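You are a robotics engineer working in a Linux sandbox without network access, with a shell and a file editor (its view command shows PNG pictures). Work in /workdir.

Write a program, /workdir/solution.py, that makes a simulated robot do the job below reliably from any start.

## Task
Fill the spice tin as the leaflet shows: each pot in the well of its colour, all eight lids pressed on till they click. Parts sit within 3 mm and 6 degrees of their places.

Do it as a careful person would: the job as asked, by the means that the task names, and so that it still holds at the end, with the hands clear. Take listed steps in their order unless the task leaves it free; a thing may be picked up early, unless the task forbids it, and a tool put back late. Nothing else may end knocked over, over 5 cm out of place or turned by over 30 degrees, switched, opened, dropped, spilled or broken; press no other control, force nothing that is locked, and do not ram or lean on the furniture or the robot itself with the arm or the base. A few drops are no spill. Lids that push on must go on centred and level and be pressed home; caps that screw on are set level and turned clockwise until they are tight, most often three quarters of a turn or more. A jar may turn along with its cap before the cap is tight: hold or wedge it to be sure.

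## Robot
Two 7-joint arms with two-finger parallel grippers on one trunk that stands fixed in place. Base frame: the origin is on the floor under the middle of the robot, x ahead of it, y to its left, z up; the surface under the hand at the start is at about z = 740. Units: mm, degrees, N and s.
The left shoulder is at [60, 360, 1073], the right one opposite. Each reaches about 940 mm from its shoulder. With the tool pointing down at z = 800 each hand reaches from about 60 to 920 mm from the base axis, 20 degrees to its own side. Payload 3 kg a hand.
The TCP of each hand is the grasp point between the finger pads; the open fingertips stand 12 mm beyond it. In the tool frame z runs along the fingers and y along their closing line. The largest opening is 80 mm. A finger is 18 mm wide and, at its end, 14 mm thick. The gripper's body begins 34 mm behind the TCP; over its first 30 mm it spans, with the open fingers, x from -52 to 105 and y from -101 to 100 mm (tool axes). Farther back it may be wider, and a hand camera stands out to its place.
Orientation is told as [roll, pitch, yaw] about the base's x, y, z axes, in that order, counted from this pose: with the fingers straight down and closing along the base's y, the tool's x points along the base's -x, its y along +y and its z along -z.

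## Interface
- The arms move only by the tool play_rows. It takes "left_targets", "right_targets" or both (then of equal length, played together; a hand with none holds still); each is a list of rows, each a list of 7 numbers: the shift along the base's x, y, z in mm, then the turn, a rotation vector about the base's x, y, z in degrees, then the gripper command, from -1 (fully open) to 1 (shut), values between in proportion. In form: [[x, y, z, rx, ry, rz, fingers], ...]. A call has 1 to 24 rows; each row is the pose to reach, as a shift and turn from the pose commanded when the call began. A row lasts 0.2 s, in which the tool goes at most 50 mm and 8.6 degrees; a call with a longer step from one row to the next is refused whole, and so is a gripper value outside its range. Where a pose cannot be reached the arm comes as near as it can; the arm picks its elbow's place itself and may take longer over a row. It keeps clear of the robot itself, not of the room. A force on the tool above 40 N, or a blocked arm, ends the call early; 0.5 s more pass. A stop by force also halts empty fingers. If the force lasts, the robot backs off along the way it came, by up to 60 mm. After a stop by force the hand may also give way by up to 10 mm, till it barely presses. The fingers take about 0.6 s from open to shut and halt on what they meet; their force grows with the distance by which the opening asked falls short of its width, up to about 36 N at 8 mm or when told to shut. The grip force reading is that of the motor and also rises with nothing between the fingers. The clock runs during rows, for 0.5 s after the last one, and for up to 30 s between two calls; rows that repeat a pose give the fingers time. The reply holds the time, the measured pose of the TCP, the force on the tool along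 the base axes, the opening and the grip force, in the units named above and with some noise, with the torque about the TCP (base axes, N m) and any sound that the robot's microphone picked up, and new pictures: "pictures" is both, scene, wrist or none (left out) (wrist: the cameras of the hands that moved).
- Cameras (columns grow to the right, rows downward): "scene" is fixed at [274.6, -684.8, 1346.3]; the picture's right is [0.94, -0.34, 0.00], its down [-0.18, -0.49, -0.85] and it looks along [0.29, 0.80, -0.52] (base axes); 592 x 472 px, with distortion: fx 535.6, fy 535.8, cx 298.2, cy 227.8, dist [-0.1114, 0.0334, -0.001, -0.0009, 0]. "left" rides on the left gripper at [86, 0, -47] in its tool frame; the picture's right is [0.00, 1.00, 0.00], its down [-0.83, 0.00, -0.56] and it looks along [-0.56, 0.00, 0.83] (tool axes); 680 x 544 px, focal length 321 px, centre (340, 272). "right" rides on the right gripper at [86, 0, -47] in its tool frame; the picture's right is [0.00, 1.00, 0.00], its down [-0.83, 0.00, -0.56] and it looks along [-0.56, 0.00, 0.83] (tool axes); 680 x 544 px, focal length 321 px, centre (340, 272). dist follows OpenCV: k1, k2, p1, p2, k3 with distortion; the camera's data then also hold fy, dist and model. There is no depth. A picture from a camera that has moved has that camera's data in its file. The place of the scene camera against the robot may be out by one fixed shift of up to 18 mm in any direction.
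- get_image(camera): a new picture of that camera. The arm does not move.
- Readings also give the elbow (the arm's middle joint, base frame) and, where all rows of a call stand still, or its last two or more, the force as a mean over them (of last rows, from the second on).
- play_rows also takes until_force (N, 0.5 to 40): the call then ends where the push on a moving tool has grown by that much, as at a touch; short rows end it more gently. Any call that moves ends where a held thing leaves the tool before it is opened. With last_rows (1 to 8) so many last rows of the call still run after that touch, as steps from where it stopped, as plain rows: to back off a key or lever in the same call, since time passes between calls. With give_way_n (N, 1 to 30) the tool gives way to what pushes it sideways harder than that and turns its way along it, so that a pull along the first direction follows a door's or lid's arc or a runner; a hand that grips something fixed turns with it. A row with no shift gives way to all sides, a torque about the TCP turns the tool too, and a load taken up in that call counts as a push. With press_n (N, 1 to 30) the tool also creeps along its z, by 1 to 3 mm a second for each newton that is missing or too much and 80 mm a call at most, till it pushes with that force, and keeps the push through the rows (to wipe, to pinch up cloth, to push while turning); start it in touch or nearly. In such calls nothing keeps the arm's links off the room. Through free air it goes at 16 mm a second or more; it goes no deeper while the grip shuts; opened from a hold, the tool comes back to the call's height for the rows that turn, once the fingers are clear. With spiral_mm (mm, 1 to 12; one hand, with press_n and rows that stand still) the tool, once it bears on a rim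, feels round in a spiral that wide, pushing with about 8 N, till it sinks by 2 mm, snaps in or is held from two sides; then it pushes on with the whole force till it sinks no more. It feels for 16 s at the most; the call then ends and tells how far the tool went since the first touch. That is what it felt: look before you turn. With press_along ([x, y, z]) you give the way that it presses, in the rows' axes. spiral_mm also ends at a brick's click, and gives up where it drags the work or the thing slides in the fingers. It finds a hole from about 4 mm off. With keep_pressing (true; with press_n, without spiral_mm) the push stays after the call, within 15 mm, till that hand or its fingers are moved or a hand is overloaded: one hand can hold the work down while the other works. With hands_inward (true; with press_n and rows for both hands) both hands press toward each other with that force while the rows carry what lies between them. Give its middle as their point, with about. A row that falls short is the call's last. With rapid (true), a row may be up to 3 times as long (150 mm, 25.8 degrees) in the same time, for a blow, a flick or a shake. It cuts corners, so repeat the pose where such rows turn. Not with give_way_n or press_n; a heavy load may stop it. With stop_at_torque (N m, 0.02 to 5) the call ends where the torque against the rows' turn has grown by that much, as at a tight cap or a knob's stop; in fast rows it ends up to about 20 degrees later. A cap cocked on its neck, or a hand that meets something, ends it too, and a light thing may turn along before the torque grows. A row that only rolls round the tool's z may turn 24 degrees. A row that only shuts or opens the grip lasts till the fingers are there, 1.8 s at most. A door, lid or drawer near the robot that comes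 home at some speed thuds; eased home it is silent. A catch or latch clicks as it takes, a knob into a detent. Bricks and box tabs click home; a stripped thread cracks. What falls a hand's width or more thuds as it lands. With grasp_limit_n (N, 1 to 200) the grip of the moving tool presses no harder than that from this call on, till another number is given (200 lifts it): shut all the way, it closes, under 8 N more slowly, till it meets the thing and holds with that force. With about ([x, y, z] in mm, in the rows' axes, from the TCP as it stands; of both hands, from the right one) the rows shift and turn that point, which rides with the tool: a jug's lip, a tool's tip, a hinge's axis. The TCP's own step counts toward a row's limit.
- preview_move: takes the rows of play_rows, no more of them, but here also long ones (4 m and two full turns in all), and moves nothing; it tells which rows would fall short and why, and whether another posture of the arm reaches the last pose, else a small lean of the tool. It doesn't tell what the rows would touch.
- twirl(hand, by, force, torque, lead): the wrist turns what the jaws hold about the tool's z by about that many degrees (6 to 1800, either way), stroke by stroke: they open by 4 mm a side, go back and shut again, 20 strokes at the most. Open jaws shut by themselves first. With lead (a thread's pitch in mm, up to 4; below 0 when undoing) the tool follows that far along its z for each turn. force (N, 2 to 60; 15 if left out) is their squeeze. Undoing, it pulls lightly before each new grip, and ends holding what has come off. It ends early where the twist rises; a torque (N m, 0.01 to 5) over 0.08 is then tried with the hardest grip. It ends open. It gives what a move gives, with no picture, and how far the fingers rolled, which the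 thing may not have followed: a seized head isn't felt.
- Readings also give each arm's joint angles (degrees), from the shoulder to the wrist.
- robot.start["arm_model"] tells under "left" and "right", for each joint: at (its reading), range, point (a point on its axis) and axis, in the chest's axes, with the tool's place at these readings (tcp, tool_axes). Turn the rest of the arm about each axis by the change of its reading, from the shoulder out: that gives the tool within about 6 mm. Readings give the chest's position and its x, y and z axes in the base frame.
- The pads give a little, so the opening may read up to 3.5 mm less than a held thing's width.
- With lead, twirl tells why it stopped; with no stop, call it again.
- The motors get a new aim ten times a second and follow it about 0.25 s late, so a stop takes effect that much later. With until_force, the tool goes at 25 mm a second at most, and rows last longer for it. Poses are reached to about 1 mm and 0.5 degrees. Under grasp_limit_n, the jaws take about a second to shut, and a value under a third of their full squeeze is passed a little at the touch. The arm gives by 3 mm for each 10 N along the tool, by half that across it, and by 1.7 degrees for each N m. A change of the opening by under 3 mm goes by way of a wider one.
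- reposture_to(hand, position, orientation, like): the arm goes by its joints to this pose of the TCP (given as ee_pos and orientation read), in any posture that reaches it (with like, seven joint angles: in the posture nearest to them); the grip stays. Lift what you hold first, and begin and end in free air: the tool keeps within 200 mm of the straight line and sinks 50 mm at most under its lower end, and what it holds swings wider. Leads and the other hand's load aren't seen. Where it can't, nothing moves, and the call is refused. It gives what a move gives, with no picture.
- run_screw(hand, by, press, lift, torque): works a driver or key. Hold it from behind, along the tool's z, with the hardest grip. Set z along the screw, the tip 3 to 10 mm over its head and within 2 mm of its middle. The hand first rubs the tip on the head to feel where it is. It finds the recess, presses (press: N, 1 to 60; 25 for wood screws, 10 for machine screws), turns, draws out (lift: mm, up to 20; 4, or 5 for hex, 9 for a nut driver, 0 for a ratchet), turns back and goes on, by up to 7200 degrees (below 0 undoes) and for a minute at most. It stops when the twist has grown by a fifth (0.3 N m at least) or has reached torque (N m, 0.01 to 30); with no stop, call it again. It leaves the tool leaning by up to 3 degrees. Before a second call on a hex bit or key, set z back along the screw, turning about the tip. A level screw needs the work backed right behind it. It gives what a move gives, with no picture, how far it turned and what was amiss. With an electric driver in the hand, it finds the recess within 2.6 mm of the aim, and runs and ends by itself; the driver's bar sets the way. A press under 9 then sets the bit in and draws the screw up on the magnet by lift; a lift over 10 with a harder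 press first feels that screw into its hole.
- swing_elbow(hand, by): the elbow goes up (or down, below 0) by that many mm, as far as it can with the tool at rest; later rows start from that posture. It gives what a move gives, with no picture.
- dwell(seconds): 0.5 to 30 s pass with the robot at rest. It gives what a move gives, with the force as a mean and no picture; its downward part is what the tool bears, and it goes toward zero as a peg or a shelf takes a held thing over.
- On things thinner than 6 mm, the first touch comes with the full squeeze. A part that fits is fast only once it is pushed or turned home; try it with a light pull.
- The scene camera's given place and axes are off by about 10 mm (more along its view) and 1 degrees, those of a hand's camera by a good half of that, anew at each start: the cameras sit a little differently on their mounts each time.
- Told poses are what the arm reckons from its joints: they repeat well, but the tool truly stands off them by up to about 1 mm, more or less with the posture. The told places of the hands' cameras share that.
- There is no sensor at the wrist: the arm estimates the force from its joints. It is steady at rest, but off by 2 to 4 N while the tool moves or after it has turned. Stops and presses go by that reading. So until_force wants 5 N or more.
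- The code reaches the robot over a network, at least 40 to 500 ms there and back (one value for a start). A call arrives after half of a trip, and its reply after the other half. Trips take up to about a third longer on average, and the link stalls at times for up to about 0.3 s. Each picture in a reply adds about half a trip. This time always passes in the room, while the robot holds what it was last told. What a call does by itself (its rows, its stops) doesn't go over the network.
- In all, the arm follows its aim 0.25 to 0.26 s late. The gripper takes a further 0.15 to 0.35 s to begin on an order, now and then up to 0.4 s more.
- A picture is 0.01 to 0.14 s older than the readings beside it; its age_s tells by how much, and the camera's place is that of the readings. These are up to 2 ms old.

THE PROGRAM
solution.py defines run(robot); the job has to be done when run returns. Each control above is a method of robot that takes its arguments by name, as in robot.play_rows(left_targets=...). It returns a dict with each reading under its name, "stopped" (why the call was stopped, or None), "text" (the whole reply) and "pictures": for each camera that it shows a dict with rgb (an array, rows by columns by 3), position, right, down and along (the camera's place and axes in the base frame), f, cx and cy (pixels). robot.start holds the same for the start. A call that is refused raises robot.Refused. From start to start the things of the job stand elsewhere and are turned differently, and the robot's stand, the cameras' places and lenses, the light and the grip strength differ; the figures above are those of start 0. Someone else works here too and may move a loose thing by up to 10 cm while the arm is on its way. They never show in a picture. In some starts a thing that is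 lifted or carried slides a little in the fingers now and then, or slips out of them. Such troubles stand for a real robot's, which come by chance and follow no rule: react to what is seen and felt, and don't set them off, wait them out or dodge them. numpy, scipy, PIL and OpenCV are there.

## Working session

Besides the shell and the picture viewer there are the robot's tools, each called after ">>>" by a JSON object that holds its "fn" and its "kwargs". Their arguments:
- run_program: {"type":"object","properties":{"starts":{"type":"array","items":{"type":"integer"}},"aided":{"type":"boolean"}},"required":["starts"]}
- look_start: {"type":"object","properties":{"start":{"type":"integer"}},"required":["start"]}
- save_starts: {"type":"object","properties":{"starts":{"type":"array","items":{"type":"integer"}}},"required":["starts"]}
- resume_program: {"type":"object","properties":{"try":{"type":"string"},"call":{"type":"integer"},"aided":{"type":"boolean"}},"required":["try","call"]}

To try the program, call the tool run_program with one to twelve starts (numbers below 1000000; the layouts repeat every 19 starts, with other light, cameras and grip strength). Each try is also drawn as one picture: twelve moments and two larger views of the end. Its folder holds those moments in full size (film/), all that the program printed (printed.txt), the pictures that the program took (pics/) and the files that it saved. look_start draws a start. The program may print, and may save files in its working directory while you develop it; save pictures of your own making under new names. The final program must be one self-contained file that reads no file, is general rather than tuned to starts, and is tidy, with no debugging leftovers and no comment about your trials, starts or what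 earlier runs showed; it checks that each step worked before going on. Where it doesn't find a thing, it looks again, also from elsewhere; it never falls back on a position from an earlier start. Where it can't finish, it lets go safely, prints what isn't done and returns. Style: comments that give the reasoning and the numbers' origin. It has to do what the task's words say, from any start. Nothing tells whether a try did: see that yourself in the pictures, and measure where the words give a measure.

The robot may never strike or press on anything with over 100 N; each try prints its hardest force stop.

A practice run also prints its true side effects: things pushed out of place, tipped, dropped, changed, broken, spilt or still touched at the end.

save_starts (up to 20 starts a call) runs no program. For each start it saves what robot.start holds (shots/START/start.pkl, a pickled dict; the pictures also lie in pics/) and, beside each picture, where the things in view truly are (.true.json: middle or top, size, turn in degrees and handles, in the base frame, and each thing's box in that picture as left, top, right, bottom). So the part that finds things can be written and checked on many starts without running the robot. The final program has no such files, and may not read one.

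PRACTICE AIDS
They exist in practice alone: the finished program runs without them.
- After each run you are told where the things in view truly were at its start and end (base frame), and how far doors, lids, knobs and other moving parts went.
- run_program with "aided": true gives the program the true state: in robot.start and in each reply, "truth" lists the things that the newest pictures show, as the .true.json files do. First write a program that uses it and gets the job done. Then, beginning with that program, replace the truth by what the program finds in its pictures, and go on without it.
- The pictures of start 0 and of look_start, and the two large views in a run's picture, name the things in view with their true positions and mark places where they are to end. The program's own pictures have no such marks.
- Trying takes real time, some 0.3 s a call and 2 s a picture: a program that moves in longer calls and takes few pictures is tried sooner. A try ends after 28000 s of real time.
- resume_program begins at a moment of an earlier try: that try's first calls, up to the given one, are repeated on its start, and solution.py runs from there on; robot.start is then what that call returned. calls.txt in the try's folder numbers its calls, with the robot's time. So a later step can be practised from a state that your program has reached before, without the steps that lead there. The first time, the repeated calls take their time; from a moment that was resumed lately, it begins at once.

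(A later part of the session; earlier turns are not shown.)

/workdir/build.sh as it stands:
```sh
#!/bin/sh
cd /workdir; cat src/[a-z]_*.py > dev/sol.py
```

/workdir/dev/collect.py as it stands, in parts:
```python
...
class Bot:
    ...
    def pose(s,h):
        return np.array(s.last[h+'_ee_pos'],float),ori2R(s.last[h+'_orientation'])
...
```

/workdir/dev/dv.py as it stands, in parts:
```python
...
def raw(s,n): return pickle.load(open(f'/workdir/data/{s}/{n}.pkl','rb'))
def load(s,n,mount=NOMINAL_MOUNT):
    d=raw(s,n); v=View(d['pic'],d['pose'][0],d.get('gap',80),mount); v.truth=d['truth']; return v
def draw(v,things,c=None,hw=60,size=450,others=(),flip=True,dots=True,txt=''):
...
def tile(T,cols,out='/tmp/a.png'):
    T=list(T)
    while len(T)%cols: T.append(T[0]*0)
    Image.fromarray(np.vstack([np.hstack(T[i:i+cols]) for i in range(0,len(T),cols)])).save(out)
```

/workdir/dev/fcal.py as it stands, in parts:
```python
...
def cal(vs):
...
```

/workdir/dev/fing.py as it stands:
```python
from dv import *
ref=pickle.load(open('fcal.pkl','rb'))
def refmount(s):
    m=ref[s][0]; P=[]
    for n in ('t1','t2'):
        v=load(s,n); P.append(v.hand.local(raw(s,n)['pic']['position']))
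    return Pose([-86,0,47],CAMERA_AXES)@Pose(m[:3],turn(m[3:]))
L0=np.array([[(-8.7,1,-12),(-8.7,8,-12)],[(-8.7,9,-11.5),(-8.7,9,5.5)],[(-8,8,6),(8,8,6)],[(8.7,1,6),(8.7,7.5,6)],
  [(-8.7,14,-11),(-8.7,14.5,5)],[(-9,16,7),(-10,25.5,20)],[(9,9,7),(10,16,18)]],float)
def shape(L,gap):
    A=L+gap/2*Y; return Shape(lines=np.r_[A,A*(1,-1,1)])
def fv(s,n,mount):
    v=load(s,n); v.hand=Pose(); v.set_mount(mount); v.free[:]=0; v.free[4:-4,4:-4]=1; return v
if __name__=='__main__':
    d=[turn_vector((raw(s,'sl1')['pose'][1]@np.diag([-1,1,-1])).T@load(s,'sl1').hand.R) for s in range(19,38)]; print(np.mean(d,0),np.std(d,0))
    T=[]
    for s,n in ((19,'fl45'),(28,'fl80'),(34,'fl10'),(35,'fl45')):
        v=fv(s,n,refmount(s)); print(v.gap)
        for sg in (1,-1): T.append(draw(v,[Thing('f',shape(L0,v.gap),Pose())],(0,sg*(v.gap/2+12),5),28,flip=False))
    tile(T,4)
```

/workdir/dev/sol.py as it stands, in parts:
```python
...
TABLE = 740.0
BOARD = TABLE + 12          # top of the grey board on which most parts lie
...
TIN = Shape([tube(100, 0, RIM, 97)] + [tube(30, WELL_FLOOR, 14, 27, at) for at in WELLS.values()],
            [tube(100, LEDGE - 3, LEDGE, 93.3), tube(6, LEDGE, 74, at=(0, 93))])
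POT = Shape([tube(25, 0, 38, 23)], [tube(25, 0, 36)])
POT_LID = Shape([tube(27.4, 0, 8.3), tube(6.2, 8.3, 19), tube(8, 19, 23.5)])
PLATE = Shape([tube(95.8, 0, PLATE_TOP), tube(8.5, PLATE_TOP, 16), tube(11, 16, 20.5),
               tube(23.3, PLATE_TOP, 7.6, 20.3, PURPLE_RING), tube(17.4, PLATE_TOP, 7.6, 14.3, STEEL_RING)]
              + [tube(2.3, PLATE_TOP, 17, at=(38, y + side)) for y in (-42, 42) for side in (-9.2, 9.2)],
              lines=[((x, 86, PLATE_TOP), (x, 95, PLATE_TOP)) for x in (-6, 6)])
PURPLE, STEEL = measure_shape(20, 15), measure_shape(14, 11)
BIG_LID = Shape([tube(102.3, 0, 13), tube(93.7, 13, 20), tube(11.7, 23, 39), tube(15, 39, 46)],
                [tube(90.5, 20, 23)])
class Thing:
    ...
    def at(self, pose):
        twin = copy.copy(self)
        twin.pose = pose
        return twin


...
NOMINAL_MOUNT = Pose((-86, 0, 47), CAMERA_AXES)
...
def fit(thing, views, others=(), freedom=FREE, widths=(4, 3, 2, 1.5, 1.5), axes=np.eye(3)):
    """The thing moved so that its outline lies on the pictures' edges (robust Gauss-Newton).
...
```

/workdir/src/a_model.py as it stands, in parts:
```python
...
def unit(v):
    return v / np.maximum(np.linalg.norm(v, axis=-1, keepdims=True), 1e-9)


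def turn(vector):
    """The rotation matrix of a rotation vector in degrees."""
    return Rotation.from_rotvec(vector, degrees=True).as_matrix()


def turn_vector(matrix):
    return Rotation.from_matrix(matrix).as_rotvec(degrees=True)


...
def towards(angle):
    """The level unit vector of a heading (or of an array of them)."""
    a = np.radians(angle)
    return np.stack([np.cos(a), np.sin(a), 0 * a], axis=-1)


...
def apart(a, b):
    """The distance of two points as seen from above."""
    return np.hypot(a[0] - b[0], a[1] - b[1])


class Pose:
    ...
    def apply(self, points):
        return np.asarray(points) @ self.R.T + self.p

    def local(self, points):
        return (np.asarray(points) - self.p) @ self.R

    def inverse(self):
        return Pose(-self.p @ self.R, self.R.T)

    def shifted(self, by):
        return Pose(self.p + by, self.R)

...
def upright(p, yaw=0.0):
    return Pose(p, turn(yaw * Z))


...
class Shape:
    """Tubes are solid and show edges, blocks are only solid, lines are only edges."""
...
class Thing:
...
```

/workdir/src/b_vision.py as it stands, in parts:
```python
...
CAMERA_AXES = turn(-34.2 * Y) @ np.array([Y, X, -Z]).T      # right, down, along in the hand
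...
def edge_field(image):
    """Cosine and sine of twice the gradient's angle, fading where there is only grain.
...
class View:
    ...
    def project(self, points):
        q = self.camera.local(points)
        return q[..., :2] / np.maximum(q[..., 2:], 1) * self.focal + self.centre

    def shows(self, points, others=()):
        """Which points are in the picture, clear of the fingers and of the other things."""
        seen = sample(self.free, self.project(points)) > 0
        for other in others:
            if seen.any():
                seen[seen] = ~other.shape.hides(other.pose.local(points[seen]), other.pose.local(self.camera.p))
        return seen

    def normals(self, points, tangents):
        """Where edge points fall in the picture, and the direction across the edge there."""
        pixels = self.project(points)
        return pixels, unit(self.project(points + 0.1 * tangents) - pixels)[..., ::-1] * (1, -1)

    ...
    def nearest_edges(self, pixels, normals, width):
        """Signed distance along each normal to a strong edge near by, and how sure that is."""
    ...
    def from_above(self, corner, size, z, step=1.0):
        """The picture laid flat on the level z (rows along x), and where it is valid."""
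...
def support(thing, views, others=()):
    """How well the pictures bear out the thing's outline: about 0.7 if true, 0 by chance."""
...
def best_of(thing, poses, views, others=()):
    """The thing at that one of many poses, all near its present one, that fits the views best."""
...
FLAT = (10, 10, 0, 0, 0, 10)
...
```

View /tmp/a.png

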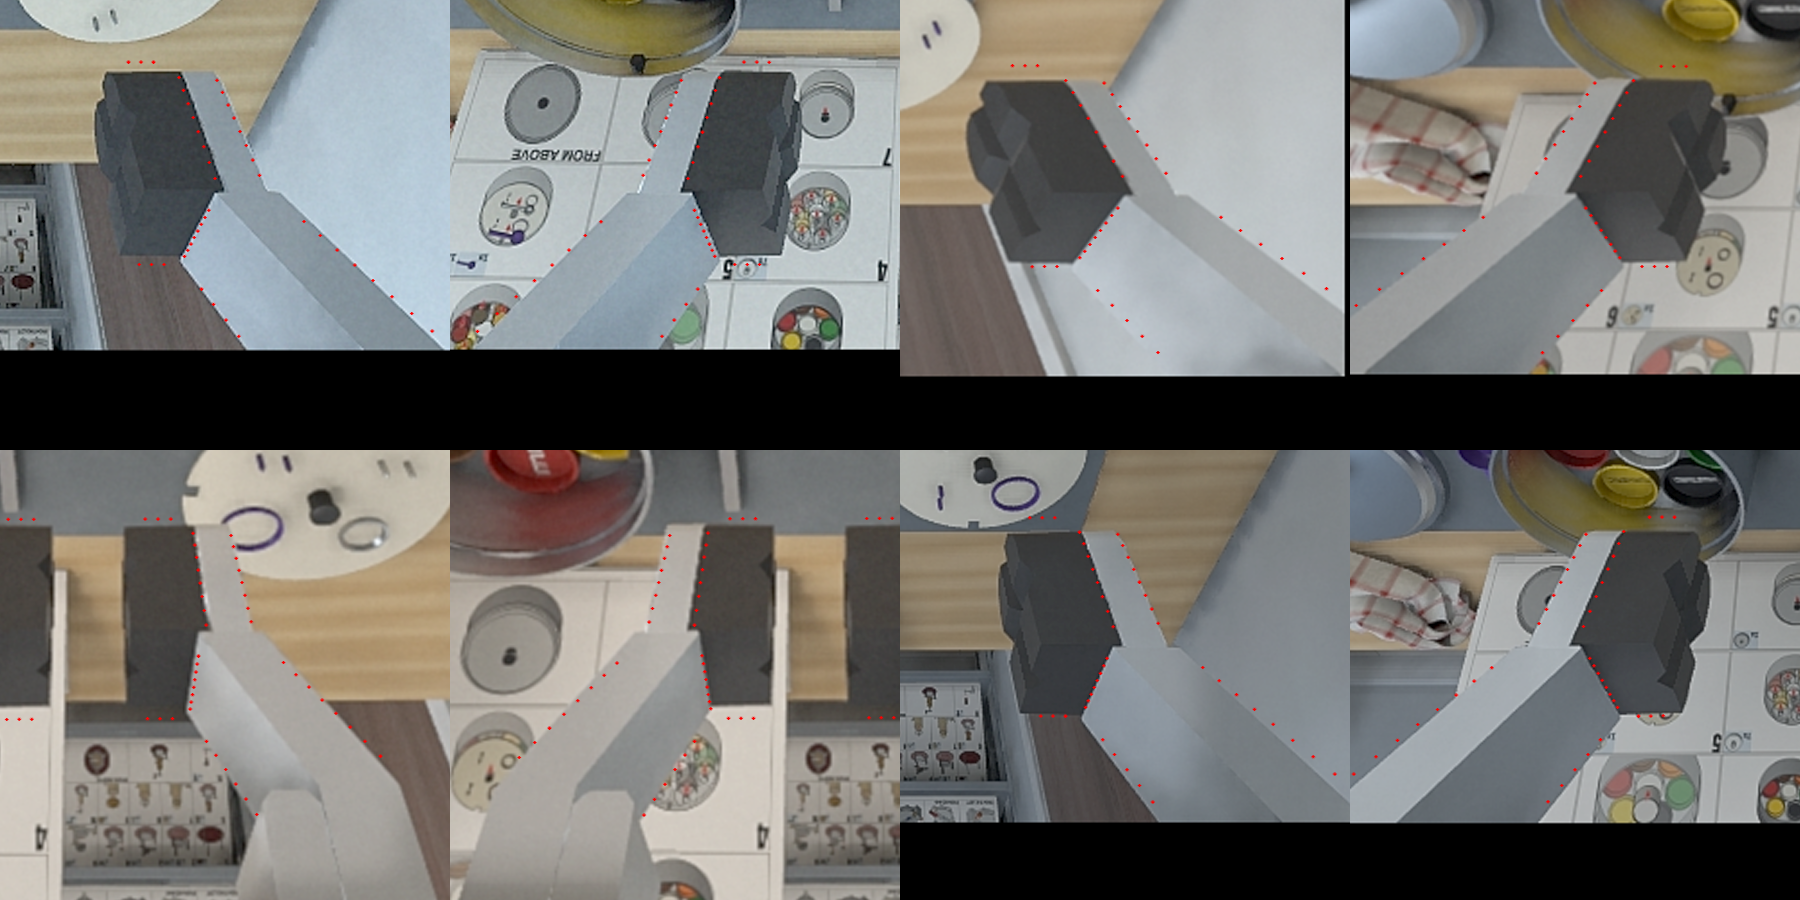

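```bash
cd /workdir/dev; cat > fcal2.py <<'E'
import fcal,pickle,numpy as np
from dv import *
out={}
def ld(s,n):
    d=fcal.load(s,n); d['C']=load(s,n).camera.p; return d
for s in range(19,38):
    L=[ld(s,n) for n in ['hl','fl80']+[f'sl{i}' for i in range(6)]+[f't{i}' for i in range(5)]]
    a=fcal.cal(L); out[s]=a[0]; print(s,a[1],a[2],end='; ')
pickle.dump(out,open('fcal2.pkl','wb'))
E
python fcal2.py; cat > fing2.py <<'E'
from fing import *
ref=pickle.load(open('fcal2.pkl','rb'))
S=range(19,38)
M0={s:NOMINAL_MOUNT@Pose(ref[s][:3],turn(ref[s][3:])) for s in S}; M=dict(M0)
V={s:[fv(s,n,M[s]) for n in ('fl10','fl45','fl80','sl0','sl1')] for s in S}
L=L0.copy(); L[0,:,2]+=1; L[3,:,2]-=.7
for it,w in enumerate((5,4,3,2,2,1.5,1.5,1.5)):
    for j in range(len(L)):
        k=np.linspace(.1,.9,7)[:,None]; obs=[]
        for s in S:
            for v in V[s]:
                for sg in (1,-1):
                    P=(L[j,0]*(1-k)+L[j,1]*k+v.gap/2*Y)*(1,sg,1); ok=v.shows(P)
                    px,n=v.normals(P,unit(P[-1]-P[0])); o,su=v.nearest_edges(px,n,w); obs.append((v,sg,px+n*o[:,None],n,ok&(su>.5)))
        def res(x):
            x=x.reshape(2,3)
            return np.concatenate([((v.project((x[0]*(1-k)+x[1]*k+v.gap/2*Y)*(1,sg,1))-e)*n).sum(1)[ok] for v,sg,e,n,ok in obs]+[(x-L[j]).ravel()*.5])
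        r=least_squares(res,L[j].ravel(),loss='cauchy',f_scale=.4,max_nfev=8); L[j]=r.x.reshape(2,3)
        if it==7: print(j,L[j].ravel(),np.median(abs(r.fun)).round(2),len(r.fun))
    D={}
    for s in S:
        d=np.mean([fit(Thing('',shape(L,v.gap),Pose()),[v],freedom=(5,5,5,0,0,0),widths=(w,1.5,1.5)).pose.p for v in V[s]],0)
        D[s]=M[s].p-d-M0[s].p
    m=np.mean(list(D.values()),0); m[1]=0
    for s in S:
        M[s]=M0[s].shifted(D[s]-m)
        for v in V[s]: v.camera=M[s]
print(np.array([D[s] for s in S]).T)
pickle.dump((L,{s:(M[s].p,M[s].R) for s in S}),open('fing.pkl','wb'))
E=[];E2=[]
for s in S:
    vs=[fv(s,n,M[s]) for n in ['hl']+[f'sl{i}' for i in range(6)]]
    t=fit(Thing('',shape(L,80),Pose()),vs,freedom=(5,5,5,5,5,5),widths=(3,2,1.5,1.5)); E.append(np.r_[t.pose.p,turn_vector(t.pose.R)])
print(np.mean(E,0),np.std(E,0),abs(np.array(E)).max(0))
E
time python fing2.py
```

```text
19 1471 0.15; 20 3117 0.15; 21 2912 0.15; 22 2546 0.15; 23 3985 0.13; 24 3147 0.13; 25 2309 0.12; 26 2268 0.11; 27 3166 0.15; 28 2857 0.15; 29 1866 0.15; 30 1713 0.13; 31 1824 0.15; 32 1589 0.12; 33 2075 0.12; 34 2736 0.12; 35 1586 0.11; 36 1648 0.14; 37 1972 0.15; 0 [ -5.84   0.99 -11.94  -6.06   8.02 -11.88] 0.24 1328
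1 [ -8.68   9.39 -11.62  -9.03   9.34   5.61] 0.21 1334
2 [-8.04  7.99  5.82  7.96  8.    5.77] 0.18 1336
3 [8.42 1.11 5.4  9.09 7.63 5.28] 0.15 1315
4 [ -8.77  14.17 -11.04  -8.78  14.48   5.03] 0.36 1286
5 [ -9.03  16.27   6.82 -10.21  24.22  20.55] 0.23 1254
6 [ 9.03  8.72  7.12  9.9  15.17 18.35] 0.16 1088
[[-0.23  0.09  0.13 -0.3   0.3  -0.31  0.02  0.04  0.02 -0.33 -0.01 -0.11 -0.16 -0.04 -0.02  0.01 -0.03  0.65  0.33]
 [-0.32  0.06  0.04  0.32 -0.15  0.49 -0.27 -0.15 -0.28  0.02 -0.35  0.19 -0.16  0.05 -0.27  0.14  0.14  0.01  0.48]
 [-0.15 -0.08 -0.05  0.16  0.19 -0.3   0.02  0.04 -0.42  0.19 -0.82  0.34 -0.32 -0.33  0.37 -0.01  0.64  0.12  0.36]]
[ 0.05 -0.01 -0.03  0.   -0.02  0.01] [0.12 0.06 0.06 0.07 0.07 0.13] [0.38 0.13 0.16 0.14 0.19 0.26]
real	0m13.918s
user	0m13.042s
sys	0m0.865s
```

```bash
cd /workdir; cat >> src/b_vision.py <<'E'


# Edges of a wide-open finger (pad, its border with the metal, the metal's outline), measured
# with a camera whose mount was known from a bundle adjustment.
FINGER_EDGES = np.array([
    [(-6.0, 1.0, -11.9), (-6.0, 8.5, -11.9)], [(-8.68, 9.39, -11.6), (-9.03, 9.34, 5.6)],
    [(-8.0, 8.0, 5.8), (8.0, 8.0, 5.8)], [(8.75, 1.0, 5.34), (8.75, 7.6, 5.34)],
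    [(-8.77, 14.17, -11.0), (-8.78, 14.48, 5.0)], [(-9.03, 16.27, 6.82), (-10.21, 24.22, 20.55)],
    [(9.03, 8.72, 7.12), (9.9, 15.17, 18.35)]]) + 40 * Y
OPEN_FINGERS = Shape(lines=np.r_[FINGER_EDGES, FINGER_EDGES * (1, -1, 1)])


def find_mount(views):
    """The camera's true pose in the hand, from where its open fingers appear in the views."""
    fixed = [copy.copy(view) for view in views]
    for view in fixed:
        view.camera, view.free = NOMINAL_MOUNT, np.pad(np.ones_like(view.free)[4:-4, 4:-4], 4)
    # A mount is off by some 3 mm across the view and 5 mm along it: search four times as far.
    across, along = np.arange(-13, 13, 0.8), np.arange(-21, 21, 1.5)
    shifts = [Pose(CAMERA_AXES @ shift) for shift in itertools.product(across, across, along)]
    fingers = best_of(Thing("fingers", OPEN_FINGERS, Pose()), shifts, fixed[:3])
    fingers = fit(fingers, fixed, freedom=(3, 3, 3, 0.1, 0.1, 0.1), widths=(5, 4, 3, 2, 1.5, 1.5))
    return fingers.pose.inverse() @ NOMINAL_MOUNT, support(fingers, fixed)
E
./build.sh; cd dev; cat > tm.py <<'E'
from dv import *
import time
L,M=pickle.load(open('fing.pkl','rb')); out={}; E=[]
for s in range(19,38):
    o=[]
    for h in 'lr':
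        vs=[load(s,n) for n in ['h'+h]+[f's{h}{i}' for i in range(6)]]
        t=time.time(); m,q=find_mount(vs); t=time.time()-t; m1,q1=find_mount(vs[:1]); out[s,h]=(m.p,m.R)
        o+=[round(float(q),2),round(float(q1),2),np.linalg.norm(m.p-m1.p).round(1)]
        if h=='l': d=m@Pose(*M[s]).inverse(); E.append(np.r_[d.p,turn_vector(d.R)])
    print(s,*o,NOMINAL_MOUNT.local(m.p).round(1))
print(t,np.mean(E,0),np.std(E,0),abs(np.array(E)).max(0))
pickle.dump(out,open('mounts.pkl','wb'))
E
python tm.py; cat >> dv.py <<'E'
def mload(s,n):
    return load(s,n,Pose(*pickle.load(open('/workdir/dev/mounts.pkl','rb'))[s,raw(s,n)['hand'][0]]))
SURVEY=[f's{h}{i}' for h in 'lr' for i in range(6)]+['hl','hr']
def truths(s):
    T={}
    for n in SURVEY+['t0','t1','t2']:
        for t in raw(s,n)['truth']: T[t['name'],round(t['centre'][0]/1),round(t['centre'][1]/1)]=t
    U=[]
    for t in T.values():
        if not any(u['name']==t['name'] and apart(u['centre'],t['centre'])<5 for u in U): U.append(t)
    return U
E
```

```text
19 0.87 0.66 0.1 0.86 0.67 0.1 [-0.2  0.7  2.1]
20 0.86 0.65 0.4 0.83 0.63 0.1 [-0.1 -1.2 -5. ]
21 0.83 0.63 0.1 0.84 0.66 0.1 [-8.9  1.   2.6]
22 0.86 0.62 0.2 0.84 0.65 0.2 [ -0.1   6.5 -13. ]
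23 0.85 0.65 0.1 0.84 0.45 0.9 [-3.6  0.3  5.5]
24 0.87 0.58 0.2 0.82 0.66 0.1 [ 0.3 -0.5 -1.6]
25 0.86 0.68 0.1 0.82 0.63 0.3 [ -0.7   3.7 -13.3]
26 0.88 0.67 0.2 0.86 0.66 0.2 [-4.2 -3.4  9.2]
27 0.85 0.67 0.2 0.85 0.68 0.2 [-2.1  0.2 -6.1]
28 0.88 0.65 0.2 0.86 0.63 0.2 [0.7 0.4 0.9]
29 0.87 0.67 0.2 0.85 0.7 0.1 [-1.8  3.  -4. ]
30 0.86 0.65 0.3 0.84 0.68 0.1 [3.  1.  4.1]
31 0.86 0.69 0.2 0.87 0.69 0.3 [  3.4   1.5 -14. ]
32 0.86 0.67 0.2 0.84 0.67 0.2 [ 1.2 -1.1 -8.6]
33 0.85 0.66 0.1 0.84 0.65 0.2 [ 2.2  4.3 -9.8]
34 0.87 0.67 0.1 0.87 0.69 0.0 [-2.   7.1  4.2]
35 0.84 0.64 0.3 0.85 0.69 0.2 [-1.6  0.4 -3.3]
36 0.83 0.62 0.3 0.82 0.67 0.1 [-0.6  3.1 -1.1]
37 0.84 0.65 0.1 0.87 0.67 0.1 [ 2.8 -4.  -0.9]
1.3291385173797607 [-0.06  0.01  0.03 -0.01  0.03 -0.02] [0.12 0.11 0.06 0.15 0.22 0.24] [0.39 0.28 0.18 0.28 0.58 0.49]
```

```bash
cd /workdir; sed -i 's/freedom=(3, 3, 3, 0.1, 0.1, 0.1)/freedom=(3, 3, 3, 1, 1, 1)/' src/b_vision.py; cat > src/c_find.py <<'E'


def ring_centres(view, radius, z, others):
    """Where the view shows something like a circle of this radius on the level z, best first."""
    step = 1.0 if radius < 50 else 2.0
    corner = view.camera.p[:2] - 350                # farther off, the view is too slanting
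    flat, valid = view.from_above(corner, (int(700 / step),) * 2, z, step)
    field = edge_field(flat) * valid[..., None]
    half = int(radius / step) + 3
    rows, columns = np.mgrid[-half:half + 1, -half:half + 1]
    ring = np.exp(-(np.hypot(rows, columns) - radius / step) ** 2 / 1.5)
    angle = 2 * np.arctan2(rows, columns)
    score = sum(cv2.filter2D(field[..., i], -1, wave(angle) * ring / ring.sum(), borderType=cv2.BORDER_CONSTANT)
                for i, wave in enumerate((np.cos, np.sin)))
    peaks = np.argwhere((score == cv2.dilate(score, np.ones((15, 15)))) & (score > 0.2))
    centres = [(score[tuple(peak)], np.r_[corner + step * peak, z]) for peak in peaks]
    centres = [(value, centre) for value, centre in centres
               if not any(covers(other, centre) for other in others)]
    return sorted(centres, key=lambda entry: -entry[0])[:16]


def covers(thing, point):
    x, y, z = thing.pose.local(point)
    return np.hypot(x, y) < thing.shape.tubes[0, 3] and z < thing.shape.height + 12


def spun(thing, views, others=(), step=2):
    """The thing turned about its own axis to where its outline fits best."""
    return best_of(thing, [thing.pose @ upright((0, 0, 0), yaw) for yaw in range(0, 360, step)], views, others)


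def settle(thing, views, others=()):
    """The best fit near the thing's pose, and its support: flat on table or board, else leaning."""
    eye = min(views, key=lambda view: np.linalg.norm(view.camera.p - thing.pose.p)).camera.p
    top = thing.shape.tubes[0, 5] * Z
    sight = thing.pose.apply(top) - eye
    results = []
    for level in (TABLE, BOARD):
        foot = eye + sight * (level + top[2] - eye[2]) / sight[2] - top
        flat = fit(thing.at(upright(foot, thing.pose.yaw)), views, others, FLAT)
        results.append((flat, support(flat, views, others)))
    free = fit(thing, views, others)
    results.append((free, support(free, views, others) - 0.03))
    return max(results, key=lambda result: result[1])


def search(shape, views, others, levels=((TABLE + BOARD) / 2,), tries=12):
    """Things of this shape in the views, with their support, best first."""
    radius, top = shape.tubes[0, [3, 5]]
    sightings = [(value, centre, view) for view in views for level in levels
                 for value, centre in ring_centres(view, radius, level + top, others)]
    found, tried = [], []
    for _, centre, view in sorted(sightings, key=lambda entry: -entry[0]):
        if len(tried) == tries or any(np.linalg.norm(centre - old) < 14 for old in tried):
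            continue
        tried.append(centre)
        near = nearest_views(views, centre)
        slope = (centre - view.camera.p) / (centre - view.camera.p)[2]
        poses = [Pose(centre - top * Z + rise * slope) for rise in range(-10, 13)]
        thing = best_of(Thing("", shape, poses[10]), poses, near, others)
        found.append(settle(spun(thing, near, others), near, others))
    return sorted(found, key=lambda result: -result[1])


def nearest_views(views, point, count=4):
    """The nearest views that have the point in their frame."""
    def remoteness(view):
        outside = np.abs(view.project(point) - view.centre) - view.centre + 30
        return np.linalg.norm(view.camera.p - point) + 5 * max(outside.max(), 0)
    return sorted(views, key=remoteness)[:count]
E
./build.sh; cd dev; python tm.py | tail -1; cat > td.py <<'E'
from dv import *
import time
KIND={'round spice tin':TIN,'notched inner plate':PLATE,'big round lid':BIG_LID,'purple measure':PURPLE,'small steel measure':STEEL,'pot lid':POT_LID}
s=int(sys.argv[1]); vs=[mload(s,n) for n in SURVEY]; others=[]; T=[]
for name,sh,n,tries in (('tin',TIN,1,4),('plate',PLATE,1,4),('big',BIG_LID,1,4),('pot',POT,7,20),('lid',POT_LID,7,14),('purple',PURPLE,1,6),('steel',STEEL,1,6)):
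    t=time.time(); F=search(sh,vs,others,tries=tries); K=[]
    for th,q in F:
        if not any(apart(th.pose.p,k.pose.p)<30 for k,_ in K): K.append((th,q))
    print(name,round(time.time()-t,1),[round(float(q),2) for _,q in K][:n+3])
    for th,q in K[:n]:
        others.append(th); v=nearest_views(vs,th.pose.p)[0]; r=sh.radius
        T.append(draw(v,[th],th.pose.apply([r/2.5*(r==88),0,sh.height/2]),r*1.3,380,txt=f'{th.pose.p.round(1)} {th.pose.tilt:.1f}'))
tile(T,5)
E
python td.py 20
```

```text
1.000068187713623 [-0.05  0.01  0.03 -0.01  0.01 -0.02] [0.12 0.05 0.06 0.07 0.07 0.11] [0.38 0.1  0.17 0.13 0.17 0.22]
tin 1.6 [0.82, 0.09, 0.07]
plate 1.2 [0.79, 0.2]
big 0.9 [0.82, 0.15, 0.12]
pot 2.9 [0.83, 0.79, 0.78, 0.73, 0.68, 0.66, 0.37, 0.35, 0.34, 0.34]
lid 3.1 [0.69, 0.68, 0.67, 0.65, 0.5, 0.41, 0.36, 0.27, 0.23, 0.23]
purple 2.6 [0.84, 0.37, 0.3, 0.28]
steel 2.5 [0.77, 0.38, 0.35, 0.34]
```

View /tmp/a.png

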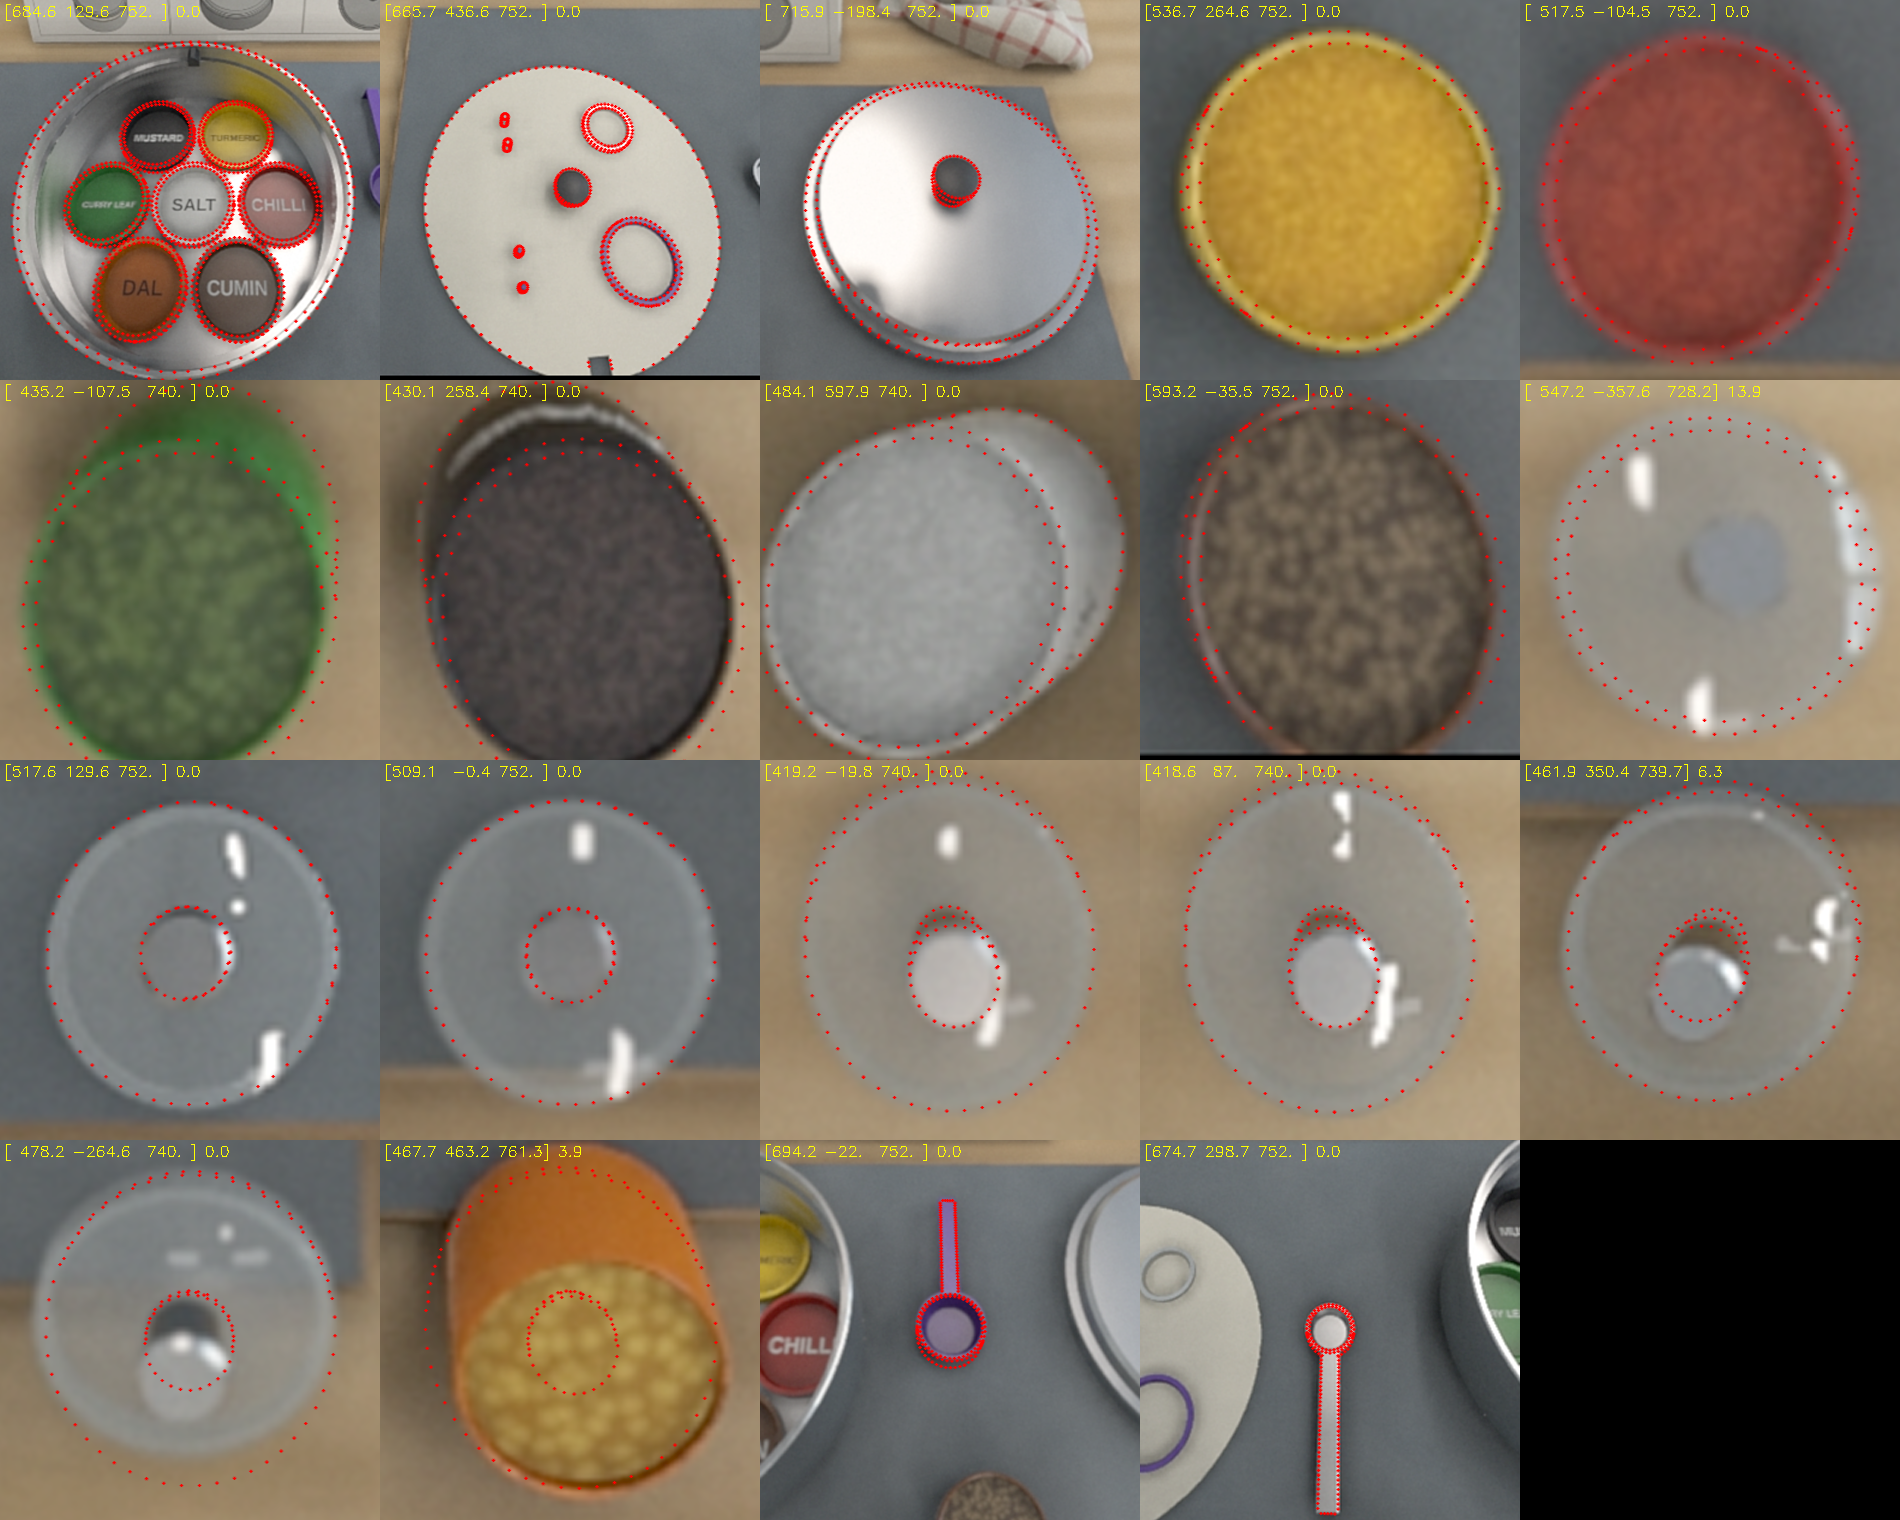

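```bash
cd /workdir; python - <<'E'
s=open('src/c_find.py').read()
s=s.replace('''    free = fit(thing, views, others)
    results.append((free, support(free, views, others) - 0.03))
    return''','''    starts = [thing]
    if max(value for _, value in results) < CLEAR:
        # Try it tipped every way about the circle that was seen, nearer and farther as well.
        centre = eye + sight
        tipped = []
        for tilt, angle in itertools.product((13, 26), range(0, 360, 45)):
            pose = Pose(centre, turn(tilt * towards(angle))) @ upright(-top, thing.pose.yaw)
            poses = [pose.shifted(rise * sight / sight[2] + (dx, dy, 0))
                     for rise, dx, dy in itertools.product(range(-9, 10, 3), (-1.5, 0, 1.5), (-1.5, 0, 1.5))]
            tipped.append(best_of(thing.at(pose), poses, views, others))
        starts += sorted(tipped, key=lambda start: -support(start, views, others))[:3]
    for start in starts:
        free = fit(start, views, others)
        results.append((free, support(free, views, others) - 0.03))     # more freedom always gains a little
    return''')
s=s.replace('''

def ring_centres(''','''

CLEAR, LIKELY = 0.65, 0.45      # support beyond doubt; support above that of any look-alike


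def ring_centres(''',1)
open('src/c_find.py','w').write(s)
E
./build.sh; cd dev; cat > td.py <<'E'
from dv import *
import time
cv2.setNumThreads(1)
KIND={'round spice tin':'tin','notched inner plate':'plate','big round lid':'big','purple measure':'purple','small steel measure':'steel','pot lid':'lid'}
SH=dict(tin=TIN,plate=PLATE,big=BIG_LID,pot=POT,lid=POT_LID,purple=PURPLE,steel=STEEL)
MID=dict(tin=(0,0,38),plate=(0,0,10.3),big=(0,0,23.5),pot=(0,0,19),lid=(0,0,12),purple=(34,0,7.4),steel=(37,0,5.4))
def one(s):
  vs=[mload(s,n) for n in SURVEY]; others=[]; o=f'{s} '; t=time.time(); out=[]
  for name,n,tries in (('tin',1,3),('plate',1,3),('big',1,3),('pot',7,18),('lid',7,12),('purple',1,4),('steel',1,4)):
    F=search(SH[name],vs,others,tries=tries); K=[]
    for th,q in F:
        if not any(apart(th.pose.p,k.pose.p)<30 for k,_ in K): K.append((th,q))
    o+=f'{name} {K[n-1][1]:.2f}/{K[n][1] if len(K)>n else 0:.2f} '
    for th,q in K[:n]: others.append(th); out.append((name,th.pose.p,th.pose.R,q))
  for tr in truths(s):
    k=KIND.get(tr['name'],'pot' if tr['name'].endswith('pot') else None)
    if k:
        e,tl=min((np.linalg.norm(Pose(p,R).apply(MID[k])-tr['centre']),Pose(p,R).tilt) for n,p,R,q in out if n==k)
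        if e>2.6 or abs(tl-tr['tilt'])>2.5: o+=f"\n   !{tr['name']} {tr['centre']} {e:.1f} tilt {tl:.1f}/{tr['tilt']}"
  pickle.dump(out,open(f'found{s}.pkl','wb'))
  return o+f' {time.time()-t:.0f}s'
if __name__=='__main__':
    from multiprocessing import Pool
    for o in Pool(2).imap(one,[int(a) for a in sys.argv[1:]] or range(19,38)): print(o,flush=True)
E
OMP_NUM_THREADS=1 python td.py
```

```text
19 tin 0.80/0.07 plate 0.76/0.19 big 0.77/0.12 pot 0.48/0.47 lid 0.16/0.11 purple 0.82/0.36 steel 0.76/0.37 
   !salt pot [591.0, 503.0, 771.0] 103.9 tilt 0.0/0
   !mustard pot [661.0, 331.0, 771.0] 104.7 tilt 0.0/0
   !pot lid [588.0, -154.0, 764.0] 100.6 tilt 0.0/0
   !pot lid [624.0, -55.0, 764.0] 146.3 tilt 0.0/0 28s
20 tin 0.82/0.10 plate 0.79/0.20 big 0.82/0.14 pot 0.44/0.44 lid 0.41/0.32 purple 0.84/0.37 steel 0.77/0.39 
   !dal pot [470.0, 461.0, 767.0] 114.6 tilt 11.7/25
   !pot lid [460.0, 350.0, 758.0] 113.9 tilt 14.3/14 28s
21 tin 0.81/0.16 plate 0.78/0.18 big 0.80/0.11 pot 0.43/0.42 lid 0.32/0.30 purple 0.83/0.48 steel 0.78/0.34 
   !salt pot [510.0, 498.0, 759.0] 0.9 tilt 3.1/0
   !chilli pot [424.0, -49.0, 759.0] 150.3 tilt 11.1/0
   !mustard pot [439.0, 141.0, 759.0] 123.0 tilt 11.1/0
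   !dal pot [600.0, 499.0, 759.0] 90.3 tilt 3.1/0
   !cumin pot [433.0, -384.0, 759.0] 1.4 tilt 3.3/0
   !pot lid [528.0, 59.0, 764.0] 88.1 tilt 0.0/0
   !pot lid [433.0, -180.0, 752.0] 2.7 tilt 2.8/0
   !pot lid [510.0, -388.0, 764.0] 221.4 tilt 2.8/0 28s
22 tin 0.82/0.11 plate 0.79/0.22 big 0.82/0.10 pot 0.46/0.40 lid 0.31/0.22 purple 0.82/0.50 steel 0.76/0.38 
   !chilli pot [453.0, -156.0, 759.0] 93.7 tilt 23.2/0
   !cumin pot [505.0, -44.0, 771.0] 85.9 tilt 0.0/0
   !pot lid [423.0, -241.0, 752.0] 91.8 tilt 28.0/0 26s
23 tin 0.81/0.08 plate 0.80/0.19 big 0.78/0.09 pot 0.47/0.47 lid 0.32/0.31 purple 0.79/0.34 steel 0.81/0.36 
   !chilli pot [426.0, -35.0, 759.0] 89.2 tilt 0.0/0
   !cumin pot [555.0, -343.0, 759.0] 92.5 tilt 16.7/0
   !pot lid [427.0, -184.0, 752.0] 124.9 tilt 12.8/0 28s
24 tin 0.83/0.10 plate 0.78/0.21 big 0.79/0.10 pot 0.48/0.47 lid 0.36/0.33 purple 0.83/0.38 steel 0.79/0.37 
   !salt pot [506.0, 548.0, 759.0] 5.9 tilt 23.5/0
   !dal pot [470.0, 452.0, 767.0] 108.2 tilt 23.5/26
   !pot lid [517.0, 158.0, 764.0] 78.3 tilt 2.8/0
   !pot lid [517.0, 80.0, 764.0] 1.3 tilt 2.8/0 27s
25 tin 0.83/0.08 plate 0.80/0.23 big 0.78/0.16 pot 0.42/0.42 lid 0.34/0.21 purple 0.83/0.54 steel 0.81/0.59 
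   !curry leaf pot [510.0, -128.0, 765.0] 89.4 tilt 0.0/17
   !dal pot [571.0, 633.0, 765.0] 123.0 tilt 0.0/17
   !pot lid [567.0, 258.0, 764.0] 86.2 tilt 0.0/0
   !pot lid [820.0, 34.0, 764.0] 342.1 tilt 0.0/0 27s
26 tin 0.82/0.09 plate 0.79/0.20 big 0.79/0.18 pot 0.40/0.40 lid 0.26/0.24 purple 0.80/0.38 steel 0.71/0.39 
   !mustard pot [518.0, 522.0, 771.0] 92.7 tilt 0.0/0
   !cumin pot [424.0, 114.0, 759.0] 148.3 tilt 0.0/0
   !pot lid [425.0, 452.0, 752.0] 99.0 tilt 16.6/0
   !pot lid [536.0, -140.0, 764.0] 125.1 tilt 0.0/0 28s
27 tin 0.81/0.12 plate 0.75/0.20 big 0.80/0.14 pot 0.48/0.41 lid 0.34/0.33 purple 0.79/0.56 steel 0.78/0.36 
   !mustard pot [572.0, 465.0, 759.0] 261.9 tilt 0.0/0
   !cumin pot [587.0, -505.0, 759.0] 105.5 tilt 13.9/0
   !pot lid [559.0, 48.0, 764.0] 82.4 tilt 0.0/0 26s
28 tin 0.81/0.12 plate 0.79/0.18 big 0.78/0.18 pot 0.53/0.52 lid 0.32/0.26 purple 0.83/0.36 steel 0.78/0.40 
   !chilli pot [489.0, -149.0, 759.0] 121.6 tilt 0.0/0
   !pot lid [659.0, 494.0, 764.0] 199.0 tilt 0.0/0
   !pot lid [523.0, 68.0, 761.0] 1.4 tilt 18.2/21 25s
29 tin 0.78/0.17 plate 0.79/0.21 big 0.78/0.28 pot 0.45/0.42 lid 0.30/0.30 purple 0.32/0.30 steel 0.38/0.29 
   !curry leaf pot [740.0, -247.0, 759.0] 164.9 tilt 0.0/0
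   !dal pot [574.0, 709.0, 759.0] 205.7 tilt 0.0/0
   !small steel measure [915.0, 276.0, 757.0] 1041.6 tilt 0.0/0
   !purple measure [829.0, 78.0, 759.0] 863.5 tilt 0.0/0
   !pot lid [614.0, 368.0, 764.0] 174.6 tilt 0.0/0
   !pot lid [628.0, 213.0, 764.0] 112.3 tilt 0.6/0
   !pot lid [532.0, -128.0, 752.0] 1.8 tilt 2.7/0 26s
30 tin 0.80/0.14 plate 0.77/0.22 big 0.78/0.13 pot 0.48/0.44 lid 0.20/0.15 purple 0.83/0.34 steel 0.64/0.35 
   !salt pot [564.0, 595.0, 759.0] 1.4 tilt 3.1/0
   !cumin pot [542.0, -159.0, 759.0] 130.5 tilt 0.0/0
   !small steel measure [541.0, 466.0, 752.0] 44.5 tilt 0.0/8
   !pot lid [605.0, 99.0, 764.0] 83.5 tilt 0.0/0 25s
31 tin 0.82/0.10 plate 0.74/0.17 big 0.77/0.17 pot 0.47/0.45 lid 0.33/0.32 purple 0.82/0.49 steel 0.80/0.35 
   !salt pot [571.0, 503.0, 759.0] 1.7 tilt 3.2/0
   !chilli pot [432.0, -163.0, 759.0] 116.0 tilt 27.5/0
   !turmeric pot [418.0, 29.0, 759.0] 150.0 tilt 27.5/0
   !mustard pot [443.0, 347.0, 759.0] 0.2 tilt 3.0/0
   !pot lid [556.0, 268.0, 764.0] 111.2 tilt 0.0/0
   !pot lid [517.0, -85.0, 764.0] 96.0 tilt 0.0/0 26s
32 tin 0.81/0.19 plate 0.78/0.20 big 0.79/0.16 pot 0.65/0.55 lid 0.67/0.17 purple 0.76/0.51 steel 0.80/0.36  24s
33 tin 0.81/0.06 plate 0.79/0.16 big 0.80/0.16 pot 0.45/0.42 lid 0.26/0.15 purple 0.83/0.47 steel 0.75/0.38 
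   !salt pot [539.0, 651.0, 759.0] 2.4 tilt 3.4/0
   !mustard pot [612.0, 331.0, 771.0] 111.9 tilt 17.2/0
   !cumin pot [422.0, 111.0, 759.0] 140.1 tilt 0.0/0
   !pot lid [505.0, 359.0, 764.0] 101.6 tilt 12.9/0
   !pot lid [550.0, -78.0, 764.0] 131.6 tilt 15.0/0 28s
34 tin 0.84/0.09 plate 0.78/0.16 big 0.80/0.15 pot 0.62/0.46 lid 0.64/0.33 purple 0.83/0.26 steel 0.83/0.37  26s
35 tin 0.79/0.11 plate 0.78/0.19 big 0.74/0.14 pot 0.41/0.40 lid 0.27/0.21 purple 0.80/0.32 steel 0.79/0.41 
   !curry leaf pot [655.0, -401.0, 759.0] 218.2 tilt 0.0/0
   !cumin pot [470.0, -167.0, 759.0] 156.7 tilt 0.0/0
   !pot lid [477.0, 455.0, 752.0] 238.4 tilt 0.0/0
   !pot lid [567.0, 80.0, 764.0] 90.8 tilt 0.0/0 27s
36 tin 0.81/0.08 plate 0.77/0.21 big 0.79/0.11 pot 0.42/0.42 lid 0.28/0.25 purple 0.80/0.39 steel 0.69/0.39 
   !mustard pot [425.0, 567.0, 759.0] 142.7 tilt 0.0/0
   !dal pot [423.0, 483.0, 759.0] 172.6 tilt 0.0/0
   !pot lid [517.0, 74.0, 764.0] 111.4 tilt 0.0/0 27s
37 tin 0.80/0.19 plate 0.78/0.15 big 0.79/0.17 pot 0.54/0.50 lid 0.33/0.27 purple 0.79/0.49 steel 0.74/0.38 
   !curry leaf pot [527.0, -341.0, 759.0] 216.6 tilt 0.0/0
   !cumin pot [525.0, -232.0, 759.0] 118.0 tilt 0.0/0
   !pot lid [665.0, -72.0, 764.0] 101.0 tilt 0.0/0
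   !pot lid [634.0, 43.0, 764.0] 94.2 tilt 1.6/0 27s
```

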